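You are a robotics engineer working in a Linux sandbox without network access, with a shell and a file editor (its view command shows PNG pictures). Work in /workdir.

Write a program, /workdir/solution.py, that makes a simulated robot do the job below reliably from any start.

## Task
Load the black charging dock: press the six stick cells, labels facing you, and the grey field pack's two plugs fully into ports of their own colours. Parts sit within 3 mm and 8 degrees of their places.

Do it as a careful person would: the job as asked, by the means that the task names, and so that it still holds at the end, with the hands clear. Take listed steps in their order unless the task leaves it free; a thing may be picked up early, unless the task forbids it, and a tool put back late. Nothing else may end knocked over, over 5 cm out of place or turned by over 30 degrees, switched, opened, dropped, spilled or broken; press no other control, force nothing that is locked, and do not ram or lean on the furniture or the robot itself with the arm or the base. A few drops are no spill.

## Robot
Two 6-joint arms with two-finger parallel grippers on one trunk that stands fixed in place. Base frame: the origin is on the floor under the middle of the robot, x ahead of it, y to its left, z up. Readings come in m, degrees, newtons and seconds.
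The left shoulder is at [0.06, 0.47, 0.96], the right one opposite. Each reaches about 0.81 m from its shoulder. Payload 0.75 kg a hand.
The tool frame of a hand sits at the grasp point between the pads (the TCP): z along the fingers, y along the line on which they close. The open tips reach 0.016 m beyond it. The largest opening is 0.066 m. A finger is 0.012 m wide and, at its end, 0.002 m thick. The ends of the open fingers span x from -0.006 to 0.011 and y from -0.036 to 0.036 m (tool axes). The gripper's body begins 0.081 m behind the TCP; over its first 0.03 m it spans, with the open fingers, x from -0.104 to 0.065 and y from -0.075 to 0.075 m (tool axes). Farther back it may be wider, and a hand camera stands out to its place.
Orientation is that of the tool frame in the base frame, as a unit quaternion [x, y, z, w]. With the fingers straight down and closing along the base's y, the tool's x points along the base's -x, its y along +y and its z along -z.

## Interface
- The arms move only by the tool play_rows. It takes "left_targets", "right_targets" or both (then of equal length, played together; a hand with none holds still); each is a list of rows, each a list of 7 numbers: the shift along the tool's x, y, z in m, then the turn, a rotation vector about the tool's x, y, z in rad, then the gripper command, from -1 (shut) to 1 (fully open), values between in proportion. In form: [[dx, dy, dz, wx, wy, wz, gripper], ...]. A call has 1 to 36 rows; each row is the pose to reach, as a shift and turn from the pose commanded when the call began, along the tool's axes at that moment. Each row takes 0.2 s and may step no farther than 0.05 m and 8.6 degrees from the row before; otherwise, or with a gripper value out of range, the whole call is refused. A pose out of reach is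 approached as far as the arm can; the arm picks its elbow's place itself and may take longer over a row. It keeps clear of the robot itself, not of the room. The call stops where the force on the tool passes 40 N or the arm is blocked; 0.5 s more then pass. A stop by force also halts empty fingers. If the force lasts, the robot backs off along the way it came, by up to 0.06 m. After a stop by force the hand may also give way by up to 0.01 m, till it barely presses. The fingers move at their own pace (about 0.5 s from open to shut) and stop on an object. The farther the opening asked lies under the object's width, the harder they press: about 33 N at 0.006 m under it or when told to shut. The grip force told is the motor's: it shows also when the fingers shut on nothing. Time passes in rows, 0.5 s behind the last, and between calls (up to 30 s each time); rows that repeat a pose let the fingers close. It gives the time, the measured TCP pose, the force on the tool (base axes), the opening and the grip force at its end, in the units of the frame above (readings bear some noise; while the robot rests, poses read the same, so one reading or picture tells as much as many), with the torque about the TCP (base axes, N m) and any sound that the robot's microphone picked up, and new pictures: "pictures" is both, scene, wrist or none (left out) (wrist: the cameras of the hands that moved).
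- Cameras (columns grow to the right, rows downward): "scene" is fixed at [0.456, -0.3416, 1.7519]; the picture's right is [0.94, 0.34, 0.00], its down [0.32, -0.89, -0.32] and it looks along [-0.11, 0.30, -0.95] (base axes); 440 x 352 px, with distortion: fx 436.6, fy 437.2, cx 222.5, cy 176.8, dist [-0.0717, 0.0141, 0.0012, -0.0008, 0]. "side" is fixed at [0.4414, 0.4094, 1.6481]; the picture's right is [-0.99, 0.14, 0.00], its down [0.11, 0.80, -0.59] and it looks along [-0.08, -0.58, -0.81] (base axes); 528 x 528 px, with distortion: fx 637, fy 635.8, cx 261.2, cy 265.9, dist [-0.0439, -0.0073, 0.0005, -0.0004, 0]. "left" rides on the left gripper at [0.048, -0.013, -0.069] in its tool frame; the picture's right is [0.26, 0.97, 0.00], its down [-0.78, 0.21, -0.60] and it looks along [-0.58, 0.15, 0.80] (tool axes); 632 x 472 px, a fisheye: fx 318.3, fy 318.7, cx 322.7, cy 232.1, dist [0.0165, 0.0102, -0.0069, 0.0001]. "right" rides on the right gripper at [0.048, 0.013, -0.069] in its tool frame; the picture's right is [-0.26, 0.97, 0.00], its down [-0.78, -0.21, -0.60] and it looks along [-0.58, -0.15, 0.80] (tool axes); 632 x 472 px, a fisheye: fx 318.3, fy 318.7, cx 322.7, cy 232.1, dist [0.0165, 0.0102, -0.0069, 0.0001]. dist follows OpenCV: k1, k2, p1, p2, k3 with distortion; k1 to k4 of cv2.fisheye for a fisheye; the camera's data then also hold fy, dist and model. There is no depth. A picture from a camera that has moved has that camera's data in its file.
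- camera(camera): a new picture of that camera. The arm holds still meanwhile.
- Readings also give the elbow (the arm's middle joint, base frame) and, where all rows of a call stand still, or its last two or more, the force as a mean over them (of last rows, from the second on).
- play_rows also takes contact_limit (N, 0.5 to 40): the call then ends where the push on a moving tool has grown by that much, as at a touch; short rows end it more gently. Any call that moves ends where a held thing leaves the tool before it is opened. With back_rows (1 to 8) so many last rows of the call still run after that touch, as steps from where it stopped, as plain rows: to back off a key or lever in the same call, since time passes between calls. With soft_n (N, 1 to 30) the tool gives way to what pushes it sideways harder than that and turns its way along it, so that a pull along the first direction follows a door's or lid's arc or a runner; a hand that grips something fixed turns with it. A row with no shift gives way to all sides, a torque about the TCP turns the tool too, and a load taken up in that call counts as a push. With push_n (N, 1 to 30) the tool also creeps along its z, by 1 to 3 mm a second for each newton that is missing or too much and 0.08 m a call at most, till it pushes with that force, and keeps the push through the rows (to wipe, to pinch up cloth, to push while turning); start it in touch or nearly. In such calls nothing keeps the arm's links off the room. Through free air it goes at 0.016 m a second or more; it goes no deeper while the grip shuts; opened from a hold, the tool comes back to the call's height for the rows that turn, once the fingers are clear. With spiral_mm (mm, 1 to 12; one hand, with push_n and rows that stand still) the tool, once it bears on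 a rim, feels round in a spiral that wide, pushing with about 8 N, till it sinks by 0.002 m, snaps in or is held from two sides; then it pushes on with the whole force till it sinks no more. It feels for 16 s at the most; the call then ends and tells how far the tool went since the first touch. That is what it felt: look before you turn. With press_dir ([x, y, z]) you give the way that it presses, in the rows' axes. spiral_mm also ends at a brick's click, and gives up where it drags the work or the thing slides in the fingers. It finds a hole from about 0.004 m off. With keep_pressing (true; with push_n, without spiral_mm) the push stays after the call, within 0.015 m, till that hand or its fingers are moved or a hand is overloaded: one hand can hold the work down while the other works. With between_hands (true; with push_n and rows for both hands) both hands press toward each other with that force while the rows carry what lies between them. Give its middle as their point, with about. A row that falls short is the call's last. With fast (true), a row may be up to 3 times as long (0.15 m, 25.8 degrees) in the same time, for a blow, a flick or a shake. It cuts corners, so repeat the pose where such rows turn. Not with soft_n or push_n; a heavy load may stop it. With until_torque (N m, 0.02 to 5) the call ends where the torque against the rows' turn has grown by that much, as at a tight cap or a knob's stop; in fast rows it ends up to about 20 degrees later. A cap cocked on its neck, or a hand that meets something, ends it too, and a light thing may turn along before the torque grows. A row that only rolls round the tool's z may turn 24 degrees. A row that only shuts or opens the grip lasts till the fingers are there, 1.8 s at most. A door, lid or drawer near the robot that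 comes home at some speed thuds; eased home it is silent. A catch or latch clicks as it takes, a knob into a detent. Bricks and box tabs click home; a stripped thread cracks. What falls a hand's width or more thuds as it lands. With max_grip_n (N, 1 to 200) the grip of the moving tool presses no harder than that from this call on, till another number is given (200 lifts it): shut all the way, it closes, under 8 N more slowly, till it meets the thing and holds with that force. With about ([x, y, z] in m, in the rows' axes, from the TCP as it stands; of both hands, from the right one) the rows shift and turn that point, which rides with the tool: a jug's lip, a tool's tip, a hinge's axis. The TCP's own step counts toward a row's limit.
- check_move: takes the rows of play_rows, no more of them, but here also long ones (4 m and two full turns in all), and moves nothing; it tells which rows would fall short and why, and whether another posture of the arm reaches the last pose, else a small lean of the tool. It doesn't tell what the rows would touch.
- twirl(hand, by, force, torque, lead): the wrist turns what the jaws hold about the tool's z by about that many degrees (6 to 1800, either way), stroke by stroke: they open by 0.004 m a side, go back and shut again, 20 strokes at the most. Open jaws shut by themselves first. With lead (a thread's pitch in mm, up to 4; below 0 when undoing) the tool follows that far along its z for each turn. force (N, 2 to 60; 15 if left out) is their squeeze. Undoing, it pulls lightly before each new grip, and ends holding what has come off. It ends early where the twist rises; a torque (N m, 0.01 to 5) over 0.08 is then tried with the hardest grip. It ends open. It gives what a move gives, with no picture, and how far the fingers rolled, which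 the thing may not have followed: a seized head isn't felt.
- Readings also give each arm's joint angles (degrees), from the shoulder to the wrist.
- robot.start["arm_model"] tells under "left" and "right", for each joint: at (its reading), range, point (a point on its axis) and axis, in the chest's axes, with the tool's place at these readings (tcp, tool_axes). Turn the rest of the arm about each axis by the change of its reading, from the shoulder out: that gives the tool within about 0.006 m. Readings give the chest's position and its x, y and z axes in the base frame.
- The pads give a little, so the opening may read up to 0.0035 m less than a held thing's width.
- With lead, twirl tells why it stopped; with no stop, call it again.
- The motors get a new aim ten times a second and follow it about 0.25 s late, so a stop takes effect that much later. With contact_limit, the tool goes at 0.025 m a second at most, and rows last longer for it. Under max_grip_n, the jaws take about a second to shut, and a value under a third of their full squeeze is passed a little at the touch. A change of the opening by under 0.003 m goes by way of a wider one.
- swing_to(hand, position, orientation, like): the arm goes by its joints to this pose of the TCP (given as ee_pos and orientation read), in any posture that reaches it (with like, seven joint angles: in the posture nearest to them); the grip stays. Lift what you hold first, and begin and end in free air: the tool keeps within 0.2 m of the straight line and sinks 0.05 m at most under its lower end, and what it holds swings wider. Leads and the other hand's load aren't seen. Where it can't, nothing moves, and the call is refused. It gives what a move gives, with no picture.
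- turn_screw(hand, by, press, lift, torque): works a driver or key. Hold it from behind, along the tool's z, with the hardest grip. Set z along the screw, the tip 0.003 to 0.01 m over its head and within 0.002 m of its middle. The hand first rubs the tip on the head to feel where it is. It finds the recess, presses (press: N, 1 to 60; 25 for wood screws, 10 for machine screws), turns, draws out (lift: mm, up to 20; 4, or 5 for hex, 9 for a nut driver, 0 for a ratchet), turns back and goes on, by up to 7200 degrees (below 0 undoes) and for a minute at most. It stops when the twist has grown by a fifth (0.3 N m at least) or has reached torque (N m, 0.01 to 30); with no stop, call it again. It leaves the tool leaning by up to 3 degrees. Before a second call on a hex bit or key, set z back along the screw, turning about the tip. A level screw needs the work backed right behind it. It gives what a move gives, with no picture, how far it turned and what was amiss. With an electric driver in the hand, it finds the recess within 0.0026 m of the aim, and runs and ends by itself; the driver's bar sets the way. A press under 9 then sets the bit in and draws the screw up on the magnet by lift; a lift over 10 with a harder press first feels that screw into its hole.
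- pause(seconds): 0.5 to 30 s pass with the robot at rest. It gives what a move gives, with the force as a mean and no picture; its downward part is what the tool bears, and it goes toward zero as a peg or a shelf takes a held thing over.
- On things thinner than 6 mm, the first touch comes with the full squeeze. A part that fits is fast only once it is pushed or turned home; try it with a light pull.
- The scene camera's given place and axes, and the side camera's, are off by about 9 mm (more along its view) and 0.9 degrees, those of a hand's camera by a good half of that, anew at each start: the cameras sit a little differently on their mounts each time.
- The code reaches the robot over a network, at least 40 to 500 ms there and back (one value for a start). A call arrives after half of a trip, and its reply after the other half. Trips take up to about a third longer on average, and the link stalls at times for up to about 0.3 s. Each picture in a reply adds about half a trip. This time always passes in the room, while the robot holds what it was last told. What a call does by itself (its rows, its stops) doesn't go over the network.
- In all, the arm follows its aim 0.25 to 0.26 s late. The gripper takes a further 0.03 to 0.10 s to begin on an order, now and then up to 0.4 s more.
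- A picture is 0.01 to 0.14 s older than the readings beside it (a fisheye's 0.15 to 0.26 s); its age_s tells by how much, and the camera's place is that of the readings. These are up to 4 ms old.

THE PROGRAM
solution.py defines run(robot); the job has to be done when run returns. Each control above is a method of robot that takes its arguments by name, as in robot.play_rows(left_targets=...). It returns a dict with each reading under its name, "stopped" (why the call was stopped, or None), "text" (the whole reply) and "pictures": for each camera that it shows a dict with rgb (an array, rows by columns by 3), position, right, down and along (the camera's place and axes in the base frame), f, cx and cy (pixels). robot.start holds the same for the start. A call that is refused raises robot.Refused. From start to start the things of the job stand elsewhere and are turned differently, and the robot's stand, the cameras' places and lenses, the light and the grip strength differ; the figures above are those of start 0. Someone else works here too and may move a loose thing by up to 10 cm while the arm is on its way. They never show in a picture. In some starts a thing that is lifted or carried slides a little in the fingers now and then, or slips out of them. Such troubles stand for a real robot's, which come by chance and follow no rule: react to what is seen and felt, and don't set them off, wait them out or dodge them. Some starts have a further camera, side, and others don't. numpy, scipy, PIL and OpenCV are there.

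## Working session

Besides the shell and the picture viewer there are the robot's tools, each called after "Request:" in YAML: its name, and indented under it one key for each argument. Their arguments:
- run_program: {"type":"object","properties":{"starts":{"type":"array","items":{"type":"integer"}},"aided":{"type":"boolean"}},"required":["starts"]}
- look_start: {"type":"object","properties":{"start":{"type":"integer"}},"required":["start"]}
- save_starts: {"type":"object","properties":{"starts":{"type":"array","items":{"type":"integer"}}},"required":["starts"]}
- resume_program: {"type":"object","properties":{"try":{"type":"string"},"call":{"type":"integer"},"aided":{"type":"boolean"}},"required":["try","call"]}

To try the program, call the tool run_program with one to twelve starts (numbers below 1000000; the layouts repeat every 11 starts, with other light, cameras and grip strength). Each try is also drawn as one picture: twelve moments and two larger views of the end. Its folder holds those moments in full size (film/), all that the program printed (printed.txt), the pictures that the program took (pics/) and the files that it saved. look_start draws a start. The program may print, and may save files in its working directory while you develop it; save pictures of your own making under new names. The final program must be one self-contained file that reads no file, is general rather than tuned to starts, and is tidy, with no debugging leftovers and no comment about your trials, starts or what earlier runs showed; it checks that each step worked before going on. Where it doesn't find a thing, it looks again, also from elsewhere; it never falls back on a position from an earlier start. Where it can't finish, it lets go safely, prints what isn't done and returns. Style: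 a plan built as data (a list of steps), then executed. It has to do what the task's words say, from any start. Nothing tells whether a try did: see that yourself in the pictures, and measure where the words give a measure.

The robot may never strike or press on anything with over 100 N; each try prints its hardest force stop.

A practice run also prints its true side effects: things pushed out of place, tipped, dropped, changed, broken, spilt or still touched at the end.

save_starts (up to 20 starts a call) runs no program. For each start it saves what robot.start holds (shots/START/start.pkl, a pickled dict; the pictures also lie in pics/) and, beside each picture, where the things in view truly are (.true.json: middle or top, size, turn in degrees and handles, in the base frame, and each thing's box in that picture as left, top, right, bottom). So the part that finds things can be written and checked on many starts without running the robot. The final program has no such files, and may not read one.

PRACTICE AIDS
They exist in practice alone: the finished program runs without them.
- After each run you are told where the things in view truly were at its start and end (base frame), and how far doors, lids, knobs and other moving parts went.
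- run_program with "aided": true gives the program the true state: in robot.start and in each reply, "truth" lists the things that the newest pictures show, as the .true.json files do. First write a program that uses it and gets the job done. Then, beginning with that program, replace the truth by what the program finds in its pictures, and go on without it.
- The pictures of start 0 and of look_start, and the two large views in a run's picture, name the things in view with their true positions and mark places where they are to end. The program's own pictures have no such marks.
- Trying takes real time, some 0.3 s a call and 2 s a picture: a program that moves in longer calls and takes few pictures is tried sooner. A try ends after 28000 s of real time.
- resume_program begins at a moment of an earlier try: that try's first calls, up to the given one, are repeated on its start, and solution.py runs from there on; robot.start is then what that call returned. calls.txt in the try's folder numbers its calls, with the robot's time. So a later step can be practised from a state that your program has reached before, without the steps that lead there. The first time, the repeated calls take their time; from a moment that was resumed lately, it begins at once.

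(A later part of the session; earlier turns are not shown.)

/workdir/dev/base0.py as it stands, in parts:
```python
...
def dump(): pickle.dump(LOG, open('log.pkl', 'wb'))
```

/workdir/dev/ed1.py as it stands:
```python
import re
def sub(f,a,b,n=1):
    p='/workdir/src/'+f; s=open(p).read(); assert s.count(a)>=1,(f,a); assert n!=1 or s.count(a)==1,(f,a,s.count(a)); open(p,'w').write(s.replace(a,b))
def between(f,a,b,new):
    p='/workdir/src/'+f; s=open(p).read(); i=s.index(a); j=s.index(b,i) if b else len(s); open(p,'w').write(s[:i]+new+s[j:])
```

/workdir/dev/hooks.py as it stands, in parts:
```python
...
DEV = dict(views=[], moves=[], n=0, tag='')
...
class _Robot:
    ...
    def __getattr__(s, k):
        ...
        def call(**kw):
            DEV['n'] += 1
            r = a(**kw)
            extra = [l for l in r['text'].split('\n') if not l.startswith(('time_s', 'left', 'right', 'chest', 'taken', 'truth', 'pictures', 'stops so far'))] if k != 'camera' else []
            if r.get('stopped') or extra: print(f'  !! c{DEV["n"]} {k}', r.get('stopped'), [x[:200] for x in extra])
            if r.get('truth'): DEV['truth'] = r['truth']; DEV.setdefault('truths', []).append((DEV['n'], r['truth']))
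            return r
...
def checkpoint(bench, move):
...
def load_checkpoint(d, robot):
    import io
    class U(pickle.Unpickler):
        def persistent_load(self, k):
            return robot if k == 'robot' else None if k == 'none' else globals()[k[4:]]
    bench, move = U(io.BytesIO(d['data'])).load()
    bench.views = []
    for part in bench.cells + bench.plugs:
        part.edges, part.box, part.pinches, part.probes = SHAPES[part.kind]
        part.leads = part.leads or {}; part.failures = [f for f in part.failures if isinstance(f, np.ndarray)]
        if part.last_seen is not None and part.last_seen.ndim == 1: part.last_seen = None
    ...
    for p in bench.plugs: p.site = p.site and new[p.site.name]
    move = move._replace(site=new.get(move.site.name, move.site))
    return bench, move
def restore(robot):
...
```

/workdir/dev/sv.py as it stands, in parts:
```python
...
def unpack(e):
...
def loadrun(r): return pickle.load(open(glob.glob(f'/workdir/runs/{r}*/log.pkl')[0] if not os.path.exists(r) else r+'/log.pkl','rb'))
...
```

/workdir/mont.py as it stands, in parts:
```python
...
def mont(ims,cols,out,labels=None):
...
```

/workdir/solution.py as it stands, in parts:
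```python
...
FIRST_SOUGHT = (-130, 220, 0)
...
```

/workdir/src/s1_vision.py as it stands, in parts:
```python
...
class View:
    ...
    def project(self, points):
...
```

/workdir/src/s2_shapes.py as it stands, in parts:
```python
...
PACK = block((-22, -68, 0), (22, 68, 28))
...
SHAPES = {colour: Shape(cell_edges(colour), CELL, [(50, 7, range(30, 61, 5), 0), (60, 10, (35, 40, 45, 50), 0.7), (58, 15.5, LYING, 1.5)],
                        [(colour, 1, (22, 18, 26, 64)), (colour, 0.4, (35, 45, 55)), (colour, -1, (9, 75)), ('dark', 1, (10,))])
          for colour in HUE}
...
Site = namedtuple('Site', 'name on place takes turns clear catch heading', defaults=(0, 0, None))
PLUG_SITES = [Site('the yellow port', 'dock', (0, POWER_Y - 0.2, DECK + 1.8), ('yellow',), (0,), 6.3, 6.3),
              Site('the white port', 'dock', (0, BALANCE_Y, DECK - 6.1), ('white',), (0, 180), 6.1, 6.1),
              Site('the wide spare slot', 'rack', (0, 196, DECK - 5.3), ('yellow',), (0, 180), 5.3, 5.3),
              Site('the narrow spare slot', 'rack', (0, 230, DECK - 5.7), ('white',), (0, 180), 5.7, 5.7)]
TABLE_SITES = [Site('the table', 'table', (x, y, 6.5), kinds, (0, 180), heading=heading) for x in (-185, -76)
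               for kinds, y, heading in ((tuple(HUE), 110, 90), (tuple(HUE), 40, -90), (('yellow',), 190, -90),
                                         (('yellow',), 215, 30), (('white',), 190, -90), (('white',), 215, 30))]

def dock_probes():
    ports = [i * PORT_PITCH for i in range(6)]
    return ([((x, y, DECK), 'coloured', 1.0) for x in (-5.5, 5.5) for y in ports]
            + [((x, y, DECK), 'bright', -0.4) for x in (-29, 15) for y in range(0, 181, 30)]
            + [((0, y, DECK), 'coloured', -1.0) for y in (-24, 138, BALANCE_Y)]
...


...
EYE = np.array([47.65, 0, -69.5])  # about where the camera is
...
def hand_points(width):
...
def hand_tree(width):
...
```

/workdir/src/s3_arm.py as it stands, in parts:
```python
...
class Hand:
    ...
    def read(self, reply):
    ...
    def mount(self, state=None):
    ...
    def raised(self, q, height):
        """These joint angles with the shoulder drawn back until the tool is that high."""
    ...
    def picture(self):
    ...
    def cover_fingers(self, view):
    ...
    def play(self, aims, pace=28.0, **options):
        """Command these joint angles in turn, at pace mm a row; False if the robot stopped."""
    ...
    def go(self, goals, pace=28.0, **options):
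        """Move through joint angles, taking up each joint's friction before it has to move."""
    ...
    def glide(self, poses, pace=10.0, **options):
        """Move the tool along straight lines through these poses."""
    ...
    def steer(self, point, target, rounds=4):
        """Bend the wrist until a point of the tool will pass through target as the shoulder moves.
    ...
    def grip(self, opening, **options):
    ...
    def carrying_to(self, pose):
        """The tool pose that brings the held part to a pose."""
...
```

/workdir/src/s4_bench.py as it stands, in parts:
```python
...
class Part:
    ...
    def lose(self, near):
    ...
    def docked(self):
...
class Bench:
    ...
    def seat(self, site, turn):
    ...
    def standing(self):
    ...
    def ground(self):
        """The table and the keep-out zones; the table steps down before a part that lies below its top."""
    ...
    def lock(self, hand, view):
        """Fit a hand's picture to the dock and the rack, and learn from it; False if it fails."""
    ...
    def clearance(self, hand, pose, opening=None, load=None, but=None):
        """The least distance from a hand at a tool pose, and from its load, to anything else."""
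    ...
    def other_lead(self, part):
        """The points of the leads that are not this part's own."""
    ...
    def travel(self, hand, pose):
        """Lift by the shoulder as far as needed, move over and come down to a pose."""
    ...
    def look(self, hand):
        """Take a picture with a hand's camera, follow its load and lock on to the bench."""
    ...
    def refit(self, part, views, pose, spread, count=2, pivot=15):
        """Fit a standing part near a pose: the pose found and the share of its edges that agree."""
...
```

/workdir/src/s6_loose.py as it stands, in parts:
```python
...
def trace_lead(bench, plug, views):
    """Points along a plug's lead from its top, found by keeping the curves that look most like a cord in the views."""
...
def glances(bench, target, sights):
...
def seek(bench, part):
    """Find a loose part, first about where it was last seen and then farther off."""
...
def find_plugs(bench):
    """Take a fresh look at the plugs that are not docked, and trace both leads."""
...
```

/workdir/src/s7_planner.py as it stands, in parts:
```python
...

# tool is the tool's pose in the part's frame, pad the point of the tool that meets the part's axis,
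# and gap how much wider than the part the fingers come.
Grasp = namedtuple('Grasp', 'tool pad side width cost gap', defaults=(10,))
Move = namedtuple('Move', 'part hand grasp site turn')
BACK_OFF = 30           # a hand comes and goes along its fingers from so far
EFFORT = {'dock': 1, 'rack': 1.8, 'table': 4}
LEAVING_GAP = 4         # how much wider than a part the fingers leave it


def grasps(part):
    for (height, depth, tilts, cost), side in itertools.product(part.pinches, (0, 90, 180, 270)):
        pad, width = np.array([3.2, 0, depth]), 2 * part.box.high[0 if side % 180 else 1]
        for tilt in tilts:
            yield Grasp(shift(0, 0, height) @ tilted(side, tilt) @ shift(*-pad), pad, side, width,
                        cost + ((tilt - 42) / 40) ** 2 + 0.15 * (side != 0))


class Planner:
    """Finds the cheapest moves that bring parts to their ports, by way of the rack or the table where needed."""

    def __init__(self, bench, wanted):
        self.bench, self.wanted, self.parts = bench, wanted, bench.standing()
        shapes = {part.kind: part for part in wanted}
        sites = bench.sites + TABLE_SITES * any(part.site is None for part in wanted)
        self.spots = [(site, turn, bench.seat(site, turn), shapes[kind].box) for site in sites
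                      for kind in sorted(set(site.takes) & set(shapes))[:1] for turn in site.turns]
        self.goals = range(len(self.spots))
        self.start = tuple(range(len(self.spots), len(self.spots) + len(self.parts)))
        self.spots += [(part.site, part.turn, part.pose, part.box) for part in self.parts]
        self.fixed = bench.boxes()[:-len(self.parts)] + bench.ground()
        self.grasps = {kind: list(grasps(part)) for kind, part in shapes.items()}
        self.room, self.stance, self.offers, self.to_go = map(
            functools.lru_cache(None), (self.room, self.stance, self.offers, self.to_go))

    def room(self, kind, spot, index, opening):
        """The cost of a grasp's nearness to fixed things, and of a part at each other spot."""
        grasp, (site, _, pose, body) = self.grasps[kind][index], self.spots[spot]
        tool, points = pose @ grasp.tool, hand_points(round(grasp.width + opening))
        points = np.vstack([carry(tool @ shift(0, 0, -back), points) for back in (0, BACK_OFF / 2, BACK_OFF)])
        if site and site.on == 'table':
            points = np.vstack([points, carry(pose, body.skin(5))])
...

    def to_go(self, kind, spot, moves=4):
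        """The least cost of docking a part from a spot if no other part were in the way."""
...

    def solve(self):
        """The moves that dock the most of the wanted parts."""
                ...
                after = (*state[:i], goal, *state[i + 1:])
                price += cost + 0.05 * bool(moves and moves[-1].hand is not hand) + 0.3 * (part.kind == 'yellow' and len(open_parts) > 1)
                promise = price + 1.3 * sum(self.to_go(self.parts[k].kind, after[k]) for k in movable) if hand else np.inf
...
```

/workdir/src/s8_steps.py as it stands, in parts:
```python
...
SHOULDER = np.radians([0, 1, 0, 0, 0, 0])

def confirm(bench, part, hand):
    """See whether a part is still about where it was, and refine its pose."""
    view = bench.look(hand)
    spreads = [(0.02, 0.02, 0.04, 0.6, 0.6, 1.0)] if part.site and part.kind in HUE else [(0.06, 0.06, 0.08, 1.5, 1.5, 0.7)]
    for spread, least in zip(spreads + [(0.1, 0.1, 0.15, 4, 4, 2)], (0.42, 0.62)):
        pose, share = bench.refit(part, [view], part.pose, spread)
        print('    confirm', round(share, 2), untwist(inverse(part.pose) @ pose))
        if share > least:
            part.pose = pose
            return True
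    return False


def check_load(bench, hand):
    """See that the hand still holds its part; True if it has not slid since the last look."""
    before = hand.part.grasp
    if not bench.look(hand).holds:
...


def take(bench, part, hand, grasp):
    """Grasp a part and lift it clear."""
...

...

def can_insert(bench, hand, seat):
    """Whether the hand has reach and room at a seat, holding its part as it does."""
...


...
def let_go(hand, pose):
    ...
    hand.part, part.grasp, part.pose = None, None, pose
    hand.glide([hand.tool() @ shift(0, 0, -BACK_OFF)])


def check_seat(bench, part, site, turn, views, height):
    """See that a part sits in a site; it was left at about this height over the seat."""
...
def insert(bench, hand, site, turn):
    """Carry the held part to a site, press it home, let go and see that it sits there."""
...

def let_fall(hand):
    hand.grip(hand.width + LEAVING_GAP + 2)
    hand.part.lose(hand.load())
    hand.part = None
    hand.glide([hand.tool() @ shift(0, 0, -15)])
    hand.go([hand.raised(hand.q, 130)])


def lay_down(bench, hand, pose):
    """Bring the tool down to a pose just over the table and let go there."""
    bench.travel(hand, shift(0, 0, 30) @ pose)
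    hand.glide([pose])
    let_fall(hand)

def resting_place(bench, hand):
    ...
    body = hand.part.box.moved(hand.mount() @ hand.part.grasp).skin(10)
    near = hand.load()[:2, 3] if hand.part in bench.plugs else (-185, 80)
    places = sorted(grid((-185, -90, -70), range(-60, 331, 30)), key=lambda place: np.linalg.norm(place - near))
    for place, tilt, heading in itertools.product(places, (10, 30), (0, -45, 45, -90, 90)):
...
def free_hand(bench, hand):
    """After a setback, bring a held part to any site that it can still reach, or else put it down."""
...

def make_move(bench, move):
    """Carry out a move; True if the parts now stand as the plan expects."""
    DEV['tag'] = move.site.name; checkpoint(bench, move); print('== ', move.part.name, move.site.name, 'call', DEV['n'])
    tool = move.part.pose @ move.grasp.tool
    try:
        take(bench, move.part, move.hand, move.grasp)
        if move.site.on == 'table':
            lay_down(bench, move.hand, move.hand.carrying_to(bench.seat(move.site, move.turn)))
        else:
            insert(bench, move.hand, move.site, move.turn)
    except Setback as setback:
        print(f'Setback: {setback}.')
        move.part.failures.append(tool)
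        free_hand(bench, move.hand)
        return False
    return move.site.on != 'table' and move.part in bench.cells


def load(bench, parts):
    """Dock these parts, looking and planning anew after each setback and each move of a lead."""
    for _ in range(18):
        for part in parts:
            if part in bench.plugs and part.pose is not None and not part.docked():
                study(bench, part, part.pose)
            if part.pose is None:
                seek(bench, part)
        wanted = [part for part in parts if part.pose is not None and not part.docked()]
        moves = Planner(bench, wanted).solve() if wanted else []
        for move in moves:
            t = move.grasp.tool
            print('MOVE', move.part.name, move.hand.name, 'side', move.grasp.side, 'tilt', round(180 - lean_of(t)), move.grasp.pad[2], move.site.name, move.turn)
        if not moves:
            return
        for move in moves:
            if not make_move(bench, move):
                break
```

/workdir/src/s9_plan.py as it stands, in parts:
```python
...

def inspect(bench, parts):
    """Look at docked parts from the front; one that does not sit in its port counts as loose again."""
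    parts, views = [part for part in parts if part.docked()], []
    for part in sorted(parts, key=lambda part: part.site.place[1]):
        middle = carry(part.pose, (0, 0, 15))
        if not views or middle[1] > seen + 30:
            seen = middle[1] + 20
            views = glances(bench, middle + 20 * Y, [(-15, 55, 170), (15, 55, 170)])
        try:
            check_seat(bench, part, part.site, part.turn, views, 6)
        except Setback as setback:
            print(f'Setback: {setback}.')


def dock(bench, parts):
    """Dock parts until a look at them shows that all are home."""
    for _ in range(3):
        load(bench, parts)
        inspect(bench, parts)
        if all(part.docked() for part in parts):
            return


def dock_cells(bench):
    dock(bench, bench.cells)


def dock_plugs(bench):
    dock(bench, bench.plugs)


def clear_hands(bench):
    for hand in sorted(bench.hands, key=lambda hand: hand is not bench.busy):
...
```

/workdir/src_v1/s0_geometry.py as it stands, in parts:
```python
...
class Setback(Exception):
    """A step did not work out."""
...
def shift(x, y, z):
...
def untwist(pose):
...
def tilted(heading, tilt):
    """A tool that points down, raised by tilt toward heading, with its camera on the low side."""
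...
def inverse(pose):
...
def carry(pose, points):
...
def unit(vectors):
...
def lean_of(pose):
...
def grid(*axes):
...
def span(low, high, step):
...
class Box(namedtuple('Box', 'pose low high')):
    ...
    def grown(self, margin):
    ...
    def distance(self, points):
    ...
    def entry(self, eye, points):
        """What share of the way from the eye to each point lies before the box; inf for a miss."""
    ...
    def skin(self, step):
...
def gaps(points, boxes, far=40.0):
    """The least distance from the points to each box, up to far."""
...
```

View /workdir/v/a.png

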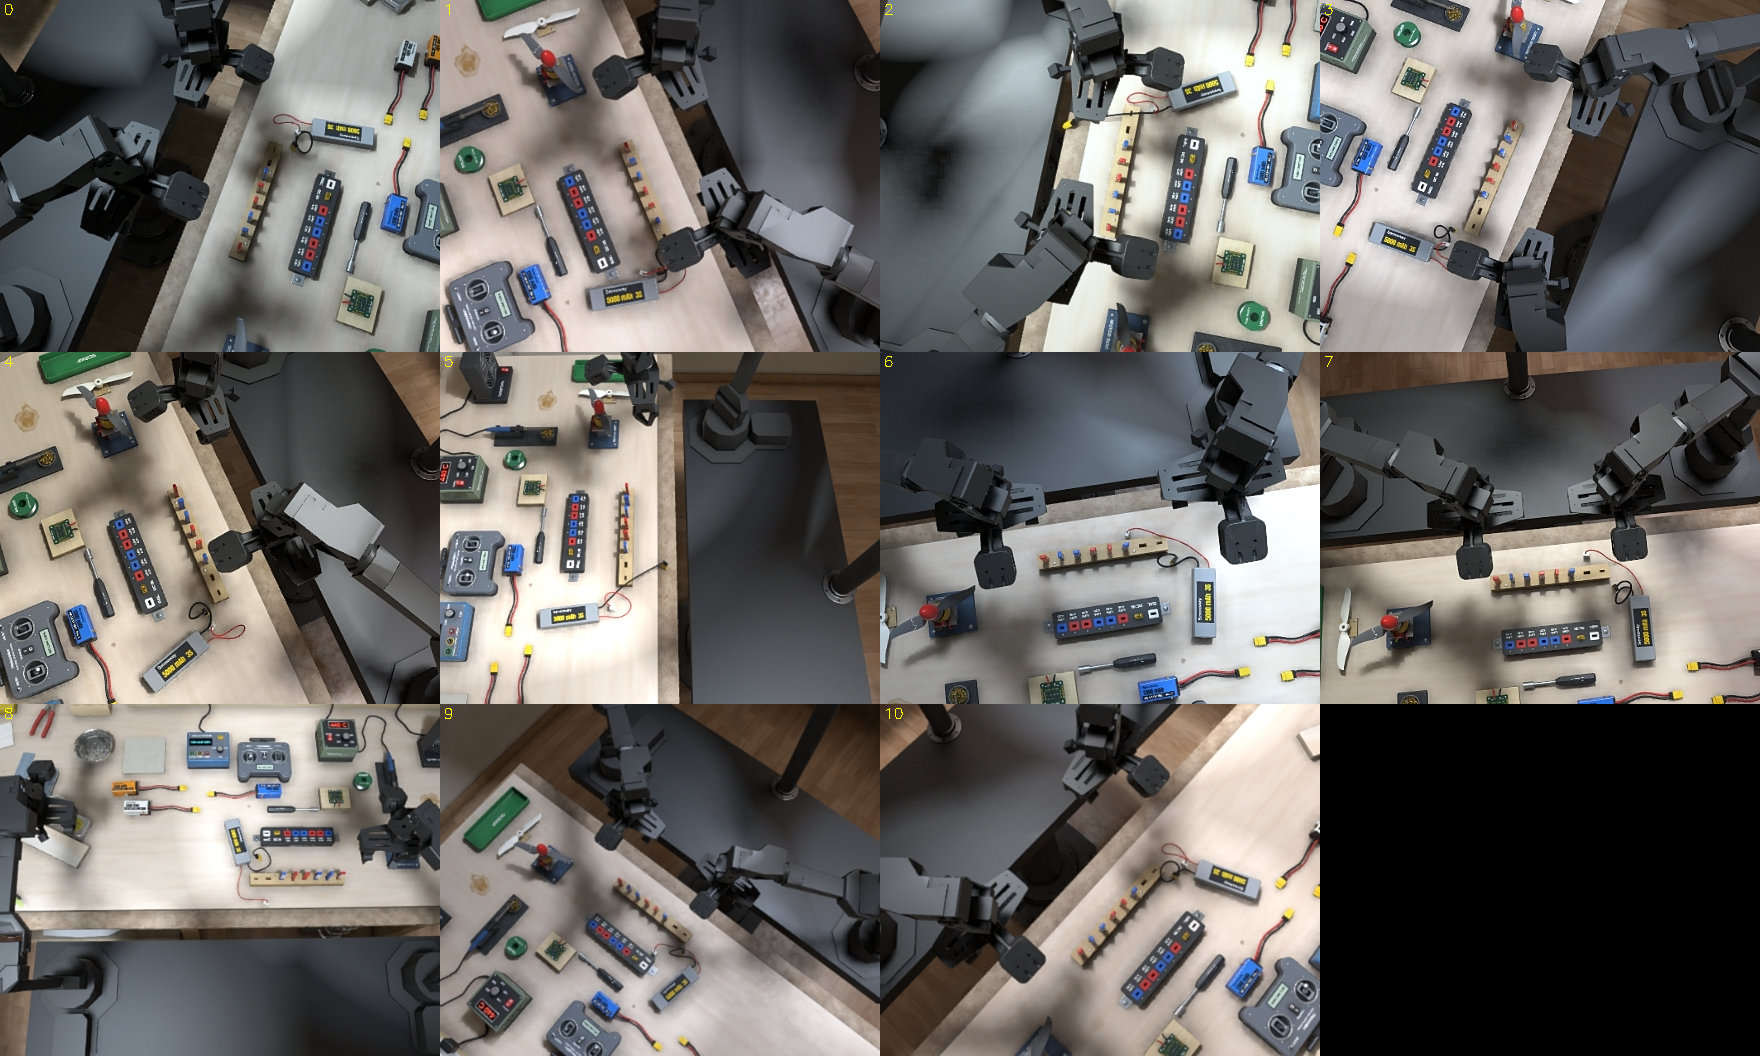

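```bash
cd /workdir && cat > /tmp/e.py <<'EOF'
exec(open('/workdir/dev/ed1.py').read())
between('s2_shapes.py',"TABLE_SITES = [","\n\ndef dock_probes",'''TABLE_SITES = ([Site('the table', 'table', (x, y, 6.5), tuple(HUE), (0, 180), heading=heading)
                for x in (-185, -76) for y, heading in ((110, 90), (40, -90))]
               + [Site('the table', 'table', (*place, 6.5), (kind,), (0, 180), heading=heading)
                  for kind, place in (('yellow', (-185, 262)), ('white', (-175, 320))) for heading in (-90, -135, 180)])
''')
between('s7_planner.py',"# tool is the tool's pose","class Planner",'''# tool is the tool's pose in the part's frame, pad the point of the tool that meets the part's axis,
# and gap how much wider than the part the fingers come.
Grasp = namedtuple('Grasp', 'tool pad side width cost gap', defaults=(10,))
Move = namedtuple('Move', 'part hand grasp site turn')
Pull = namedtuple('Pull', 'part hand grasp goal')       # a plug is drawn by its lead until the tool is at goal
EFFORT = {'dock': 1, 'rack': 1.8, 'table': 4}
LEAVING_GAP = 4         # how much wider than a part the fingers leave it
LEAD_REACH = 165        # how far from the pack a lead can be led out and stay slack


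def grasps(part):
    for (height, depth, tilts, cost), side in itertools.product(part.pinches, (0, 90, 180, 270)):
        pad, width = np.array([3.2, 0, depth]), 2 * part.box.high[0 if side % 180 else 1]
        for tilt in tilts:
            yield Grasp(shift(0, 0, height) @ tilted(side, tilt) @ shift(*-pad), pad, side, width,
                        cost + ((tilt - 42) / 40) ** 2 + 0.15 * (side != 0))


def strain(hand, tool, back_off):
    """The cost of an arm's nearness to its limits as it comes to a tool pose and lifts from there."""
    slack = min(hand.slack(pose) for pose in (tool, tool @ shift(0, 0, -back_off), shift(0, 0, 30) @ tool))
    return np.inf if slack < 9 else (max(0, 28 - slack) / 20) ** 2


def brushed(lead, poses, widths):
    """How nearly the hand meets each point of a lead at these tool poses and openings, from 0 to 1."""
    points = np.vstack([carry(inverse(pose), lead) for pose in poses])
    near = np.min([hand_tree(round(width)).query(points, distance_upper_bound=5)[0] for width in widths], 0)
    return np.clip(1 - near.reshape(len(poses), len(lead)).min(0) / 5, 0, 1)


def fouling(bench, plug, pose, tool, widths):
    """How much of the other lead the hand and a plug meet on their way straight up or down."""
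    lead, lifts = bench.other_lead(plug), [shift(0, 0, up) for up in span(0, 60, 10)]
    near = np.min([plug.box.moved(lift @ pose).distance(lead) for lift in lifts], 0)
    return np.maximum(brushed(lead, [lift @ tool for lift in lifts], widths), np.clip(1 - near / 5, 0, 1))


def hazard(bench, part, grasp):
    """The risk that a grasp fails as before, tips a plug by its lead or hooks the other lead; 1 is much."""
    tool, opening = part.pose @ grasp.tool, grasp.width + grasp.gap
    risk = sum(0.6 * np.exp(-((untwist(inverse(failed) @ tool) / np.repeat((0.45, 30), 3)) ** 2).sum()) for failed in part.failures)
    if part in bench.cells:
        return risk
    way = [tool @ shift(0, 0, -back) for back in span(0, part.back_off, 12)]
    way += [shift(0, 0, up) @ way[-1] for up in span(12, 72, 12)]
    own = brushed(part.lead, way, [opening]) + 0.2 * brushed(part.lead, [tool], [opening - grasp.gap / 2])
    other = np.maximum(brushed(bench.other_lead(part), way, [opening]), fouling(bench, part, part.pose, tool, (0, grasp.width, opening)))
    return risk + own @ np.exp(-np.arange(len(own)) * LEAD_STEP / 90) / (8 if part.site else 3) + other.sum() / 5


''')
between('s7_planner.py',"    def __init__(self, bench, wanted):","    def to_go(",'''    def __init__(self, bench, wanted, daring=np.inf):
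        self.bench, self.wanted, self.daring, self.parts = bench, wanted, daring, bench.standing()
        self.shapes = {part.kind: part for part in wanted}
        sites = bench.sites + TABLE_SITES * any(part.site is None for part in wanted)
        self.spots = [(site, turn, bench.seat(site, turn), self.shapes[kind].box) for site in sites
                      for kind in sorted(set(site.takes) & set(self.shapes))[:1] for turn in site.turns]
        self.goals = range(len(self.spots))
        self.start = tuple(range(len(self.spots), len(self.spots) + len(self.parts)))
        self.spots += [(part.site, part.turn, part.pose, part.box) for part in self.parts]
        self.fixed = bench.boxes()[:-len(self.parts)] + bench.ground()
        self.grasps = {kind: list(grasps(part)) for kind, part in self.shapes.items()}
        self.room, self.stance, self.offers, self.to_go = map(
            functools.lru_cache(None), (self.room, self.stance, self.offers, self.to_go))

    def room(self, kind, spot, index, gap):
        """The cost of a grasp's nearness to fixed things and leads, and of a part at each other spot."""
        grasp, (site, _, pose, body) = self.grasps[kind][index]._replace(gap=gap), self.spots[spot]
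        tool, points = pose @ grasp.tool, hand_points(round(grasp.width + gap))
        points = np.vstack([carry(tool @ shift(0, 0, -back), points) for back in span(0, self.shapes[kind].back_off, 24)])
        if site and site.on == 'table':
            points = np.vstack([points, carry(pose, body.skin(5))])
        fixed = gaps(points, self.fixed, 10).min()
        if fixed < (1.5 if site else 0.3):
            return np.inf, None
        if spot in self.goals:
            risk = 0 if kind in HUE else fouling(self.bench, self.shapes[kind], pose, tool, [grasp.width + gap]).sum() / 30
        else:
            risk = hazard(self.bench, self.parts[spot - len(self.goals)], grasp)
            if risk > self.daring and not site:
                return np.inf, None
        boxes = [box.moved(place) for _, _, place, box in self.spots]
        eye, axis = carry(tool, EYE), carry(pose, np.outer((0.12, 0.3, 0.48), Z) * body.high[2])
        hiding = np.array([np.mean(box.grown(3).entry(eye, axis) < 1) for box in boxes])
        others = gaps(points, boxes, 8)
        costs = np.where(others < 1, np.inf, 0.008 * (8 - others) ** 2 + hiding * (2.5 if gap == LEAVING_GAP else 0.6))
        costs[[i == spot or site is not None and other[0] == site for i, other in enumerate(self.spots)]] = 0
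        return 0.05 * max(0, 8 - fixed) + 4 * risk, costs

    def stance(self, kind, spot, index, hand):
        return strain(hand, self.spots[spot][2] @ self.grasps[kind][index].tool, self.shapes[kind].back_off)

    def offers(self, kind, source, goal):
        """The ways to move a part between two spots: cost, cost per occupied spot, hand and grasp."""
        found, site, (origin, _, pose, _) = [], self.spots[goal][0], self.spots[source]
        if kind not in site.takes or site == origin or origin and site.on == 'table':
            return found
        for hand, (index, grasp) in itertools.product(self.bench.hands, enumerate(self.grasps[kind])):
            cost = EFFORT[site.on] + grasp.cost + self.stance(kind, source, index, hand) + self.stance(kind, goal, index, hand)
            for gap in (10,) if kind in HUE or source in self.goals else (10, 24):
                if cost < np.inf and (lean_of(pose) > 45 or grasp.pad[2] < 12) and self.room(kind, source, index, gap)[0] < np.inf:
                    (take, near_source), (leave, near_goal) = self.room(kind, source, index, gap), self.room(kind, goal, index, LEAVING_GAP)
                    if leave < np.inf:
                        found.append((cost + take + leave + 0.02 * (gap - 10), near_source + near_goal, hand, grasp._replace(gap=gap)))
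        return found

''')
sub('s7_planner.py'," + 0.3 * (part.kind == 'yellow' and len(open_parts) > 1)","")
open('/workdir/src/s7_planner.py','a').write('''

def outlet(bench, plug):
    """Where a plug's lead leaves the pack."""
    if bench.pack is None:
        return plug.lead[-1] if len(plug.lead) else np.add(FIRST_SOUGHT, (65, 40, 0))
    return min(carry(bench.pack, [(0, PACK.low[1], 14), (0, PACK.high[1], 14)]), key=lambda end: end[0])


def open_place(bench, plug, now):
    """A new place on the table for a plug, with room round it and its lead drawn out clear of the other."""
    start, places = outlet(bench, plug), grid(span(-185, -110, 15), span(100, 420, 10), [10])
    other = np.vstack([bench.other_lead(plug), start])[:, :2]
    cord = np.linspace(start, places, 9)[4:, :, :2]
    room = np.min([box.distance(places) for box in bench.boxes(but=plug)], 0)
    crossing = cKDTree(other).query(cord)[0].min(0)
    bearing = np.degrees(np.arctan2(*(start - places)[:, 1::-1].T)) - (0 if plug is bench.plugs[0] else -35)
    costs = (np.maximum(0, 45 - room) + 0.5 * np.maximum(0, 30 - crossing) + 0.3 * np.abs(bearing)
             + 0.5 * np.abs(np.linalg.norm(places - start, axis=1) - 125)
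             + np.maximum(0, 35 - np.linalg.norm((places - now)[:, :2], axis=1)))
    return places[costs.argmin()] * (1, 1, 0)


def pulls(bench, plug, daring):
    """The ways to draw a plug out to an open place by its lead, with their costs."""
    lead, pad, start = plug.lead, np.array([3.2, 0, 8]), outlet(bench, plug)
    body = carry(plug.pose, plug.box.skin(30))
    way = open_place(bench, plug, plug.pose[:3, 3]) - (*body.mean(0)[:2], body[:, 2].min() - 2)
    for k, heading, tilt in itertools.product(range(8, min(len(lead) - 3, 60), 2), range(0, 360, 20), range(-30, 51, 20)):
        tool = shift(*lead[k]) @ tilted(heading, tilt) @ shift(*-pad)
        _, across, along = np.abs(unit(lead[k + 3] - lead[k - 3]) @ tool[:3, :3])
        if across > 0.3 or along > 0.75:
            continue
        out = lead[k] + way - start
        goal = start + out * min(1, (LEAD_REACH - k * LEAD_STEP) / np.linalg.norm(out[:2]))
        goal[2] = np.clip(lead[k, 2] + way[2], 35, 70)
        goals = [shift(*goal) @ tilted(heading + turn, tilt) @ shift(*-pad) for turn in (0, -30, 30)]
        strains = [(strain(hand, tool, plug.back_off) + strain(hand, end, plug.back_off) + 0.2 * (end is not goals[0]), hand, end)
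                   for hand in bench.hands for end in goals]
        cost, hand, end = min(strains, key=lambda option: option[0])
        grasp = Grasp(inverse(plug.pose) @ tool, pad, 0, 2, 0, 16)
        if cost < np.inf and min(bench.clearance(hand, pose, 18) for pose in (tool, tool @ shift(0, 0, -35), end)) > 3:
            risk = hazard(bench, plug, grasp)
            if risk < daring:
                yield cost + 4 * risk + across + along + k * LEAD_STEP / 40, Pull(plug, hand, grasp, end)


def plug_move(bench, plugs):
    """The next move for the first of these plugs; if none is safe, a plug is drawn out, or else more is dared."""
    for more in (0, 1, 3):
        moves = Planner(bench, plugs[:1], 1 + 0.4 * plugs[0].drawn + more).solve()
        offers = [] if moves else [(cost + 1.5 * plug.drawn + plugs.index(plug), pull) for plug in plugs if not plug.site
                                   for cost, pull in pulls(bench, plug, 1 + more)]
        if moves or offers:
            return moves[:1] or [min(offers, key=lambda offer: offer[0])[1]]
    return Planner(bench, plugs).solve()[:1]
''')
# ---- steps
between('s8_steps.py','def confirm(','def check_load','''def confirm(bench, part, hand):
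    """See whether a part is still about where it was, and refine its pose."""
    view, held_fast = bench.look(hand), part.site and part in bench.cells
    pose, share = bench.refit(part, [view], part.pose, (0.02, 0.02, 0.04, 0.6, 0.6, 1.0) if held_fast else (0.06, 0.06, 0.08, 1.5, 1.5, 0.7))
    print('    confirm', round(share, 2), untwist(inverse(part.pose) @ pose))
    if share < 0.45:
        moved = bench.refit(part, [view], part.pose, (0.1, 0.1, 0.15, 4, 4, 2))
        print('    confirm wide', round(moved[1], 2), untwist(inverse(part.pose) @ moved[0]))
        pose, share = moved if moved[1] > 0.6 else (pose, share)
    found = share > (0.42 if part in bench.cells else 0.3)
    if found:
        part.pose = pose
    return found


''')
between('s8_steps.py','def take(','def can_insert','''def draw_back(hand, distance):
    hand.glide([hand.tool() @ shift(0, 0, -distance)], 16.0)


def close_in(hand, grasp, tool):
    """Bring the open fingers to a tool pose that they are nearly at; False if they don't get there."""
    for allowed in (3, 3.5, 4.5):
        hand.play([hand.aim + SHOULDER * np.degrees(hand.steer(grasp.pad, carry(tool, grasp.pad), 2))] * 2)
        print('    grasp error', untwist(inverse(tool) @ hand.tool())[3:])
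        if np.linalg.norm((hand.tool() - tool)[:3, 3]) < allowed:
            return True
        hand.glide([shift(0, 0, 7) @ tool, shift(0, 0, 3) @ tool])
    return False


def come_near(bench, part, hand, grasp):
    """Open the fingers for a grasp and come along them to a little way before it."""
    hand.opening, tool = grasp.width + grasp.gap, part.pose @ grasp.tool
    bench.travel(hand, tool @ shift(0, 0, -part.back_off))
    if part.back_off > 30:
        hand.glide([tool @ shift(0, 0, -30)], 16.0)


def lift(hand, part, grasp):
    rise = 15 + (part.site.clear if part.site else 15)
    hand.part, hand.pad, part.site = part, grasp.pad, None
    part.grasp = inverse(hand.tool() @ hand.mount()) @ part.pose
    hand.glide([shift(0, 0, rise) @ hand.tool()])


def take(bench, part, hand, grasp):
    """Grasp a part and lift it clear."""
    def give_up(reason):
        hand.grip(grasp.width + grasp.gap)
        draw_back(hand, part.back_off)
        part.lose(part.pose)
        raise Setback(reason)

    come_near(bench, part, hand, grasp)
    for back in (12, 0):
        if (back or part in bench.plugs or not part.site) and not confirm(bench, part, hand):
            give_up(f'the {part.name} is not where it was')
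        tool = part.pose @ grasp.tool
        if hand.slack(tool) < 4 or bench.clearance(hand, tool, hand.opening, but=part) < -2:
            give_up(f'the {part.name} has moved out of reach')
        hand.glide([shift(0, 0, 2) @ tool @ shift(0, 0, -back)])
    if not close_in(hand, grasp, tool):
        give_up(f'the hand did not get to the {part.name}')
    hand.grip(0)
    print('    width', hand.width)
    if not grasp.width - 3 < hand.width < grasp.width + 1:
        give_up(f'the fingers missed the {part.name}')
    lift(hand, part, grasp)
    check_load(bench, hand)


def draw_out(bench, plug, hand, grasp, goal):
    """Pinch a loose plug's lead and lead the plug to where there is more room."""
    plug.drawn, tool = plug.drawn + 1, plug.pose @ grasp.tool
    come_near(bench, plug, hand, grasp)
    bench.look(hand)
    hand.glide([shift(0, 0, 2) @ tool])
    close_in(hand, grasp, tool)
    hand.grip(0)
    print('    width', hand.width)
    lift(hand, plug, grasp)
    hand.cover_fingers(v := hand.picture()); bench.lock(hand, v)  # DEV
    lay_down(bench, hand, goal)


''')
sub('s8_steps.py',"    hand.glide([hand.tool() @ shift(0, 0, -BACK_OFF)])\n\n\ndef check_seat","    draw_back(hand, part.back_off)\n\n\ndef check_seat")
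between('s8_steps.py','def let_fall(','def lay_down','''def let_fall(hand):
    part, hand.part = hand.part, None
    hand.grip(max(hand.width + LEAVING_GAP + 2, 14))
    part.lose(hand.tool() @ hand.mount() @ part.grasp)
    draw_back(hand, part.back_off - 15)
    hand.go([hand.raised(hand.q, 130)])


''')
sub('s8_steps.py',"    bench.travel(hand, shift(0, 0, 30) @ pose)\n    hand.glide([pose])","    bench.travel(hand, shift(0, 0, 20) @ pose)\n    hand.glide([pose])")
sub('s8_steps.py',"near = hand.load()[:2, 3] if hand.part in bench.plugs else (-185, 80)\n    places = sorted(grid((-185, -90, -70), range(-60, 331, 30))",
    "near = open_place(bench, hand.part, hand.load()[:3, 3])[:2] if hand.part in bench.plugs else (-185, 80)\n    places = sorted(grid((-185, -160, -80), range(-60, 391, 15))")
between('s8_steps.py','def make_move(',None,'''def make_move(bench, move):
    """Carry out a move; True if the part now sits where the plan expects it."""
    DEV['tag'] = getattr(move, 'site', None) and move.site.name or 'pull'; checkpoint(bench, move); print('== ', move.part.name, DEV['tag'], 'call', DEV['n'], move.hand.name, 'side', move.grasp.side, 'tilt', round(180 - lean_of(move.grasp.tool)), move.grasp.pad[2], move.grasp.gap, 'hazard', round(hazard(bench, move.part, move.grasp), 2), 't', move.hand.reply['time_s'])
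    part, hand, grasp = move[:3]
    tool = part.pose @ grasp.tool
    try:
        if isinstance(move, Pull):
            draw_out(bench, *move)
        else:
            take(bench, part, hand, grasp)
            if move.site.on == 'table':
                lay_down(bench, hand, hand.carrying_to(bench.seat(move.site, move.turn)))
            else:
                insert(bench, hand, move.site, move.turn)
    except Setback as setback:
        print(f'Setback: {setback}.')
        part.failures.append(tool)
        free_hand(bench, hand)
        return False
    return part.site is not None


def waiting(parts):
    return [part for part in parts if part.pose is not None and not part.docked()]


def load_cells(bench):
    """Dock the cells, looking and planning anew after each setback."""
    for _ in range(12):
        for cell in bench.cells:
            if cell.pose is None:
                seek(bench, cell)
        moves = Planner(bench, waiting(bench.cells)).solve() if waiting(bench.cells) else []
        if not moves:
            return
        for move in moves:
            if not make_move(bench, move):
                break


def load_plugs(bench):
    """Dock the plugs, looking and planning anew before each move, since it shifts the leads."""
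    for _ in range(14):
        if not all(plug.docked() for plug in bench.plugs):
            find_plugs(bench)
        moves = plug_move(bench, waiting(bench.plugs)) if waiting(bench.plugs) else []
        if not moves:
            return
        make_move(bench, moves[0])
''')
between('s9_plan.py','def inspect(','def clear_hands','''def inspect(bench, parts):
    """Look at docked parts from the front; False if one does not sit in its port after all."""
    parts, views = [part for part in parts if part.docked()], []
    for part in sorted(parts, key=lambda part: part.site.place[1]):
        middle = carry(part.pose, (0, 0, 15))
        if not views or middle[1] > seen + 30:
            seen = middle[1] + 20
            views = glances(bench, middle + 20 * Y, [(-15, 55, 170), (15, 55, 170)])
        try:
            check_seat(bench, part, part.site, part.turn, views, 6)
        except Setback as setback:
            print(f'Setback: {setback}.')
    return all(part.docked() for part in parts)


def dock(bench, parts, load):
    """Dock parts until a look at them shows that they have stayed in."""
    for _ in range(3):
        load(bench)
        if inspect(bench, parts):
            return


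def dock_cells(bench):
    dock(bench, bench.cells, load_cells)


def dock_plugs(bench):
    dock(bench, bench.plugs, load_plugs)


''')
EOF
python3 /tmp/e.py && grep -n "BACK_OFF" src/*.py; python3 - <<'EOF'
exec(open('/workdir/dev/ed1.py').read())
s=open('/workdir/dev/hooks.py').read()
s=s.replace("""        part.leads = part.leads or {}; part.failures""","""        part.__dict__.setdefault('lead', np.zeros((0, 3))); part.__dict__.setdefault('drawn', 0); part.back_off = 30 if part.kind in HUE else 70; part.failures""")
s=s.replace("    move = move._replace(site=new.get(move.site.name, move.site))\n","    if isinstance(move, Move): move = move._replace(site=new.get(move.site.name, move.site))\n")
s=s.replace("            r = a(**kw)\n","            r = a(**kw)\n            if r['time_s'] > DEV.get('cap', 2400): raise RuntimeError('dev time cap')\n")
open('/workdir/dev/hooks.py','w').write(s)
EOF
cat > dev/ck.py <<'EOF'
"""helpers to load a checkpoint offline: ck(run, call) -> bench, move"""
exec(open('/workdir/dev/sv.py').read().split("\nif __name__")[0])
import io,time
def cks(r): return pickle.load(open(glob.glob(f'/workdir/runs/{r}*/ck2.pkl')[0],'rb'))
def ck(r,n):
    d=[d for d in cks(r) if d['n']==n][0]
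    class U(pickle.Unpickler):
        def persistent_load(self,k): return None if k in('robot','none') else globals()[k[4:]]
    b,m=U(io.BytesIO(d['data'])).load(); b.views=[]
    for p in b.cells+b.plugs:
        p.edges,p.box,p.pinches,p.probes=SHAPES[p.kind]; p.__dict__.setdefault('lead',np.zeros((0,3))); p.__dict__.setdefault('drawn',0); p.back_off=30 if p.kind in HUE else 70
    new={s.name:s for s in PLUG_SITES}; b.sites=[new.get(s.name,s) for s in b.sites]
    for p in b.plugs: p.site=p.site and new[p.site.name]; p.failures=[f for f in p.failures if isinstance(f,np.ndarray)]
    return b,m
def plug_cks(r): return [d['n'] for d in cks(r) if ck(r,d['n'])[1].part.kind not in HUE]
def retrace(b,r,n,D=None):
    """trace both leads from the views of the round before checkpoint n"""
    D=D or loadrun(r); prev=max(d['n'] for d in cks(r) if d['n']<n)
    V=[unpack(e) for e in D['views'] if prev<e['call']<=n and e['width']>60 and e['pose'][2,3]<215 and 'load' not in e]
    V=[v for v in V if any(p.pose is not None and np.linalg.norm(v.pose[:3,3]-p.pose[:3,3])<235 for p in b.plugs)][-12:]
    for p in b.plugs: p.lead=trace_lead(b,p,V) if p.pose is not None and V else np.zeros((0,3))
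    return V
def desc(b,m):
    t=m.part.pose@m.grasp.tool
    if isinstance(m,Pull):
        P=carry(t,m.grasp.pad); return f"PULL {m.part.kind[0]} {m.hand.name[0]} s={np.linalg.norm(m.part.lead-P,axis=1).argmin()*1.75:.0f} at {P.round()} z{t[:3,2].round(1)} to {carry(m.goal,m.grasp.pad).round()} hz{hazard(b,m.part,m.grasp):.2f}"
    return f"{m.part.kind[0]} {m.hand.name[0]} s{m.grasp.side} t{round(180-lean_of(m.grasp.tool))} d{m.grasp.pad[2]:.0f} g{m.grasp.gap}>{m.site.name[4:15]},{m.turn} hz{hazard(b,m.part,m.grasp):.2f}"
EOF
cat > dev/q4.py <<'EOF'
exec(open('/workdir/dev/ck.py').read())
import builtins; _p=print
def print(*a,**k):
    if a and a[0]!='plan': _p(*a,**k)
cache={}
for r in ('012_start0','014_start23','014_start24','014_start25','014_start26','014_start28','014_start29','012_start8','014_start31','014_start32'):
    D=loadrun(r)
    for n in plug_cks(r)[:int(sys.argv[1])]:
        b,m=ck(r,n); t=time.time(); V=retrace(b,r,n,D); t1=time.time(); cache[r,n]=[p.lead for p in b.plugs]
        W=waiting(b.plugs); ms=plug_move(b,W)
        print(r,n,len(V),[(p.pose[:3,3].round().tolist(),round(lean_of(p.pose)),len(p.lead)) for p in b.plugs if p.pose is not None],round(t1-t,1),round(time.time()-t1,1),'\n     ',[desc(b,m) for m in ms],flush=True)
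pickle.dump(cache,open('/workdir/dev/leads.pkl','wb'))
EOF
python3 dev/q4.py 1
```

```text
012_start0 308 11 [([-97.0, 240.0, -1.0], 1, 77), ([-97.0, 274.0, -1.0], 3, 111)] 6.9 1.8 
      ['y r s0 t40 d10 g10>wide spare ,0 hz0.00']
014_start23 334 12 [([-97.0, 240.0, -0.0], 2, 111), ([-67.0, 230.0, -0.0], 1, 111)] 7.0 17.6 
      ['PULL w l s=42 at [-83. 233.  58.] z[ 0.2 -0.  -1. ] to [-186.  334.   61.] hz0.01']
014_start24 319 11 [([-265.0, 172.0, -14.0], 55, 111), ([-95.0, 245.0, 2.0], 35, 111)] 6.2 3.0 
      ['y l s180 t45 d10 g10>wide spare ,180 hz0.00']
014_start25 322 11 [([-97.0, 240.0, -1.0], 0, 93), ([-95.0, 274.0, -1.0], 1, 111)] 6.7 2.0 
      ['y l s270 t40 d10 g10>wide spare ,0 hz0.00']
014_start26 326 11 [([-97.0, 240.0, -0.0], 5, 111), ([-97.0, 273.0, -1.0], 1, 111)] 6.9 3.9 
      ['y l s0 t45 d10 g10>yellow port,0 hz0.00']
014_start28 312 12 [([-98.0, 240.0, -0.0], 0, 1), ([-165.0, 158.0, 0.0], 9, 111)] 7.3 6.0 
      ['y l s0 t30 d10 g10>wide spare ,0 hz0.00']
014_start29 399 12 [([-96.0, 240.0, -1.0], 1, 111), ([-177.0, 191.0, 0.0], 12, 111)] 7.1 4.0 
      ['y l s0 t25 d10 g10>wide spare ,0 hz0.00']
012_start8 274 12 [([-68.0, 198.0, 1.0], 32, 111), ([-201.0, 195.0, 1.0], 14, 111)] 5.7 2.3 
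      ['y r s180 t40 d10 g24>wide spare ,180 hz0.00']
014_start31 328 12 [([-96.0, 240.0, -0.0], 0, 111), ([-47.0, 180.0, -0.0], 0, 111)] 6.7 3.0 
      ['y r s90 t35 d10 g10>wide spare ,0 hz0.77']
014_start32 309 11 [([-97.0, 240.0, -0.0], 1, 77), ([-97.0, 274.0, -1.0], 3, 111)] 6.0 15.8 
      ['PULL y l s=42 at [-111.  247.   62.] z[ 0.2 -0.  -1. ] to [-159.  367.   64.] hz0.10']
```

```bash
cd /workdir && cat > dev/q5.py <<'EOF'
"""q5.py mode RUN:call ... : lead traces over three views"""
exec(open('/workdir/dev/ck.py').read())
ims=[];lab=[]
for a in sys.argv[2:]:
    r,*n=a.split(':'); n=int(n[0]) if n else plug_cks(r)[0]; b,m=ck(r,n); D=loadrun(r)
    if sys.argv[1]=='log':
        calls,poses,leads=[l for l in D['leads'] if max(l[0])<=n][-1]; V=[unpack(e) for e in D['views'] if e['call'] in calls]
    else: V=retrace(b,r,n,D)
    for v in (V[0],V[2],V[-2]):
        c=v.project(np.array([[-110,240,20.]]))[0]; R=150; S=2.0
        M=np.array([[S,0,-S*(c[0]-R)],[0,S,-S*(c[1]-R*.7)]]); im=cv2.warpAffine(v.image[...,2::-1].copy(),M,(int(2*R*S),int(1.4*R*S)),flags=cv2.INTER_CUBIC).clip(0,255).astype(np.uint8).copy()
        for p,col in zip(b.plugs,((0,255,0),(255,255,0))):
            for q in v.project(p.lead[::2])@M[:,:2].T+M[:,2]: cv2.circle(im,(int(q[0]),int(q[1])),1,col,-1)
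        ims.append(cv2.rotate(im,cv2.ROTATE_180)); lab.append(f'{r} {n}')
mont(ims,3,'/workdir/v/a.png',lab)
EOF
python3 dev/q5.py new 014_start28 014_start32 014_start25 012_start8
```

```text
(no output)
```

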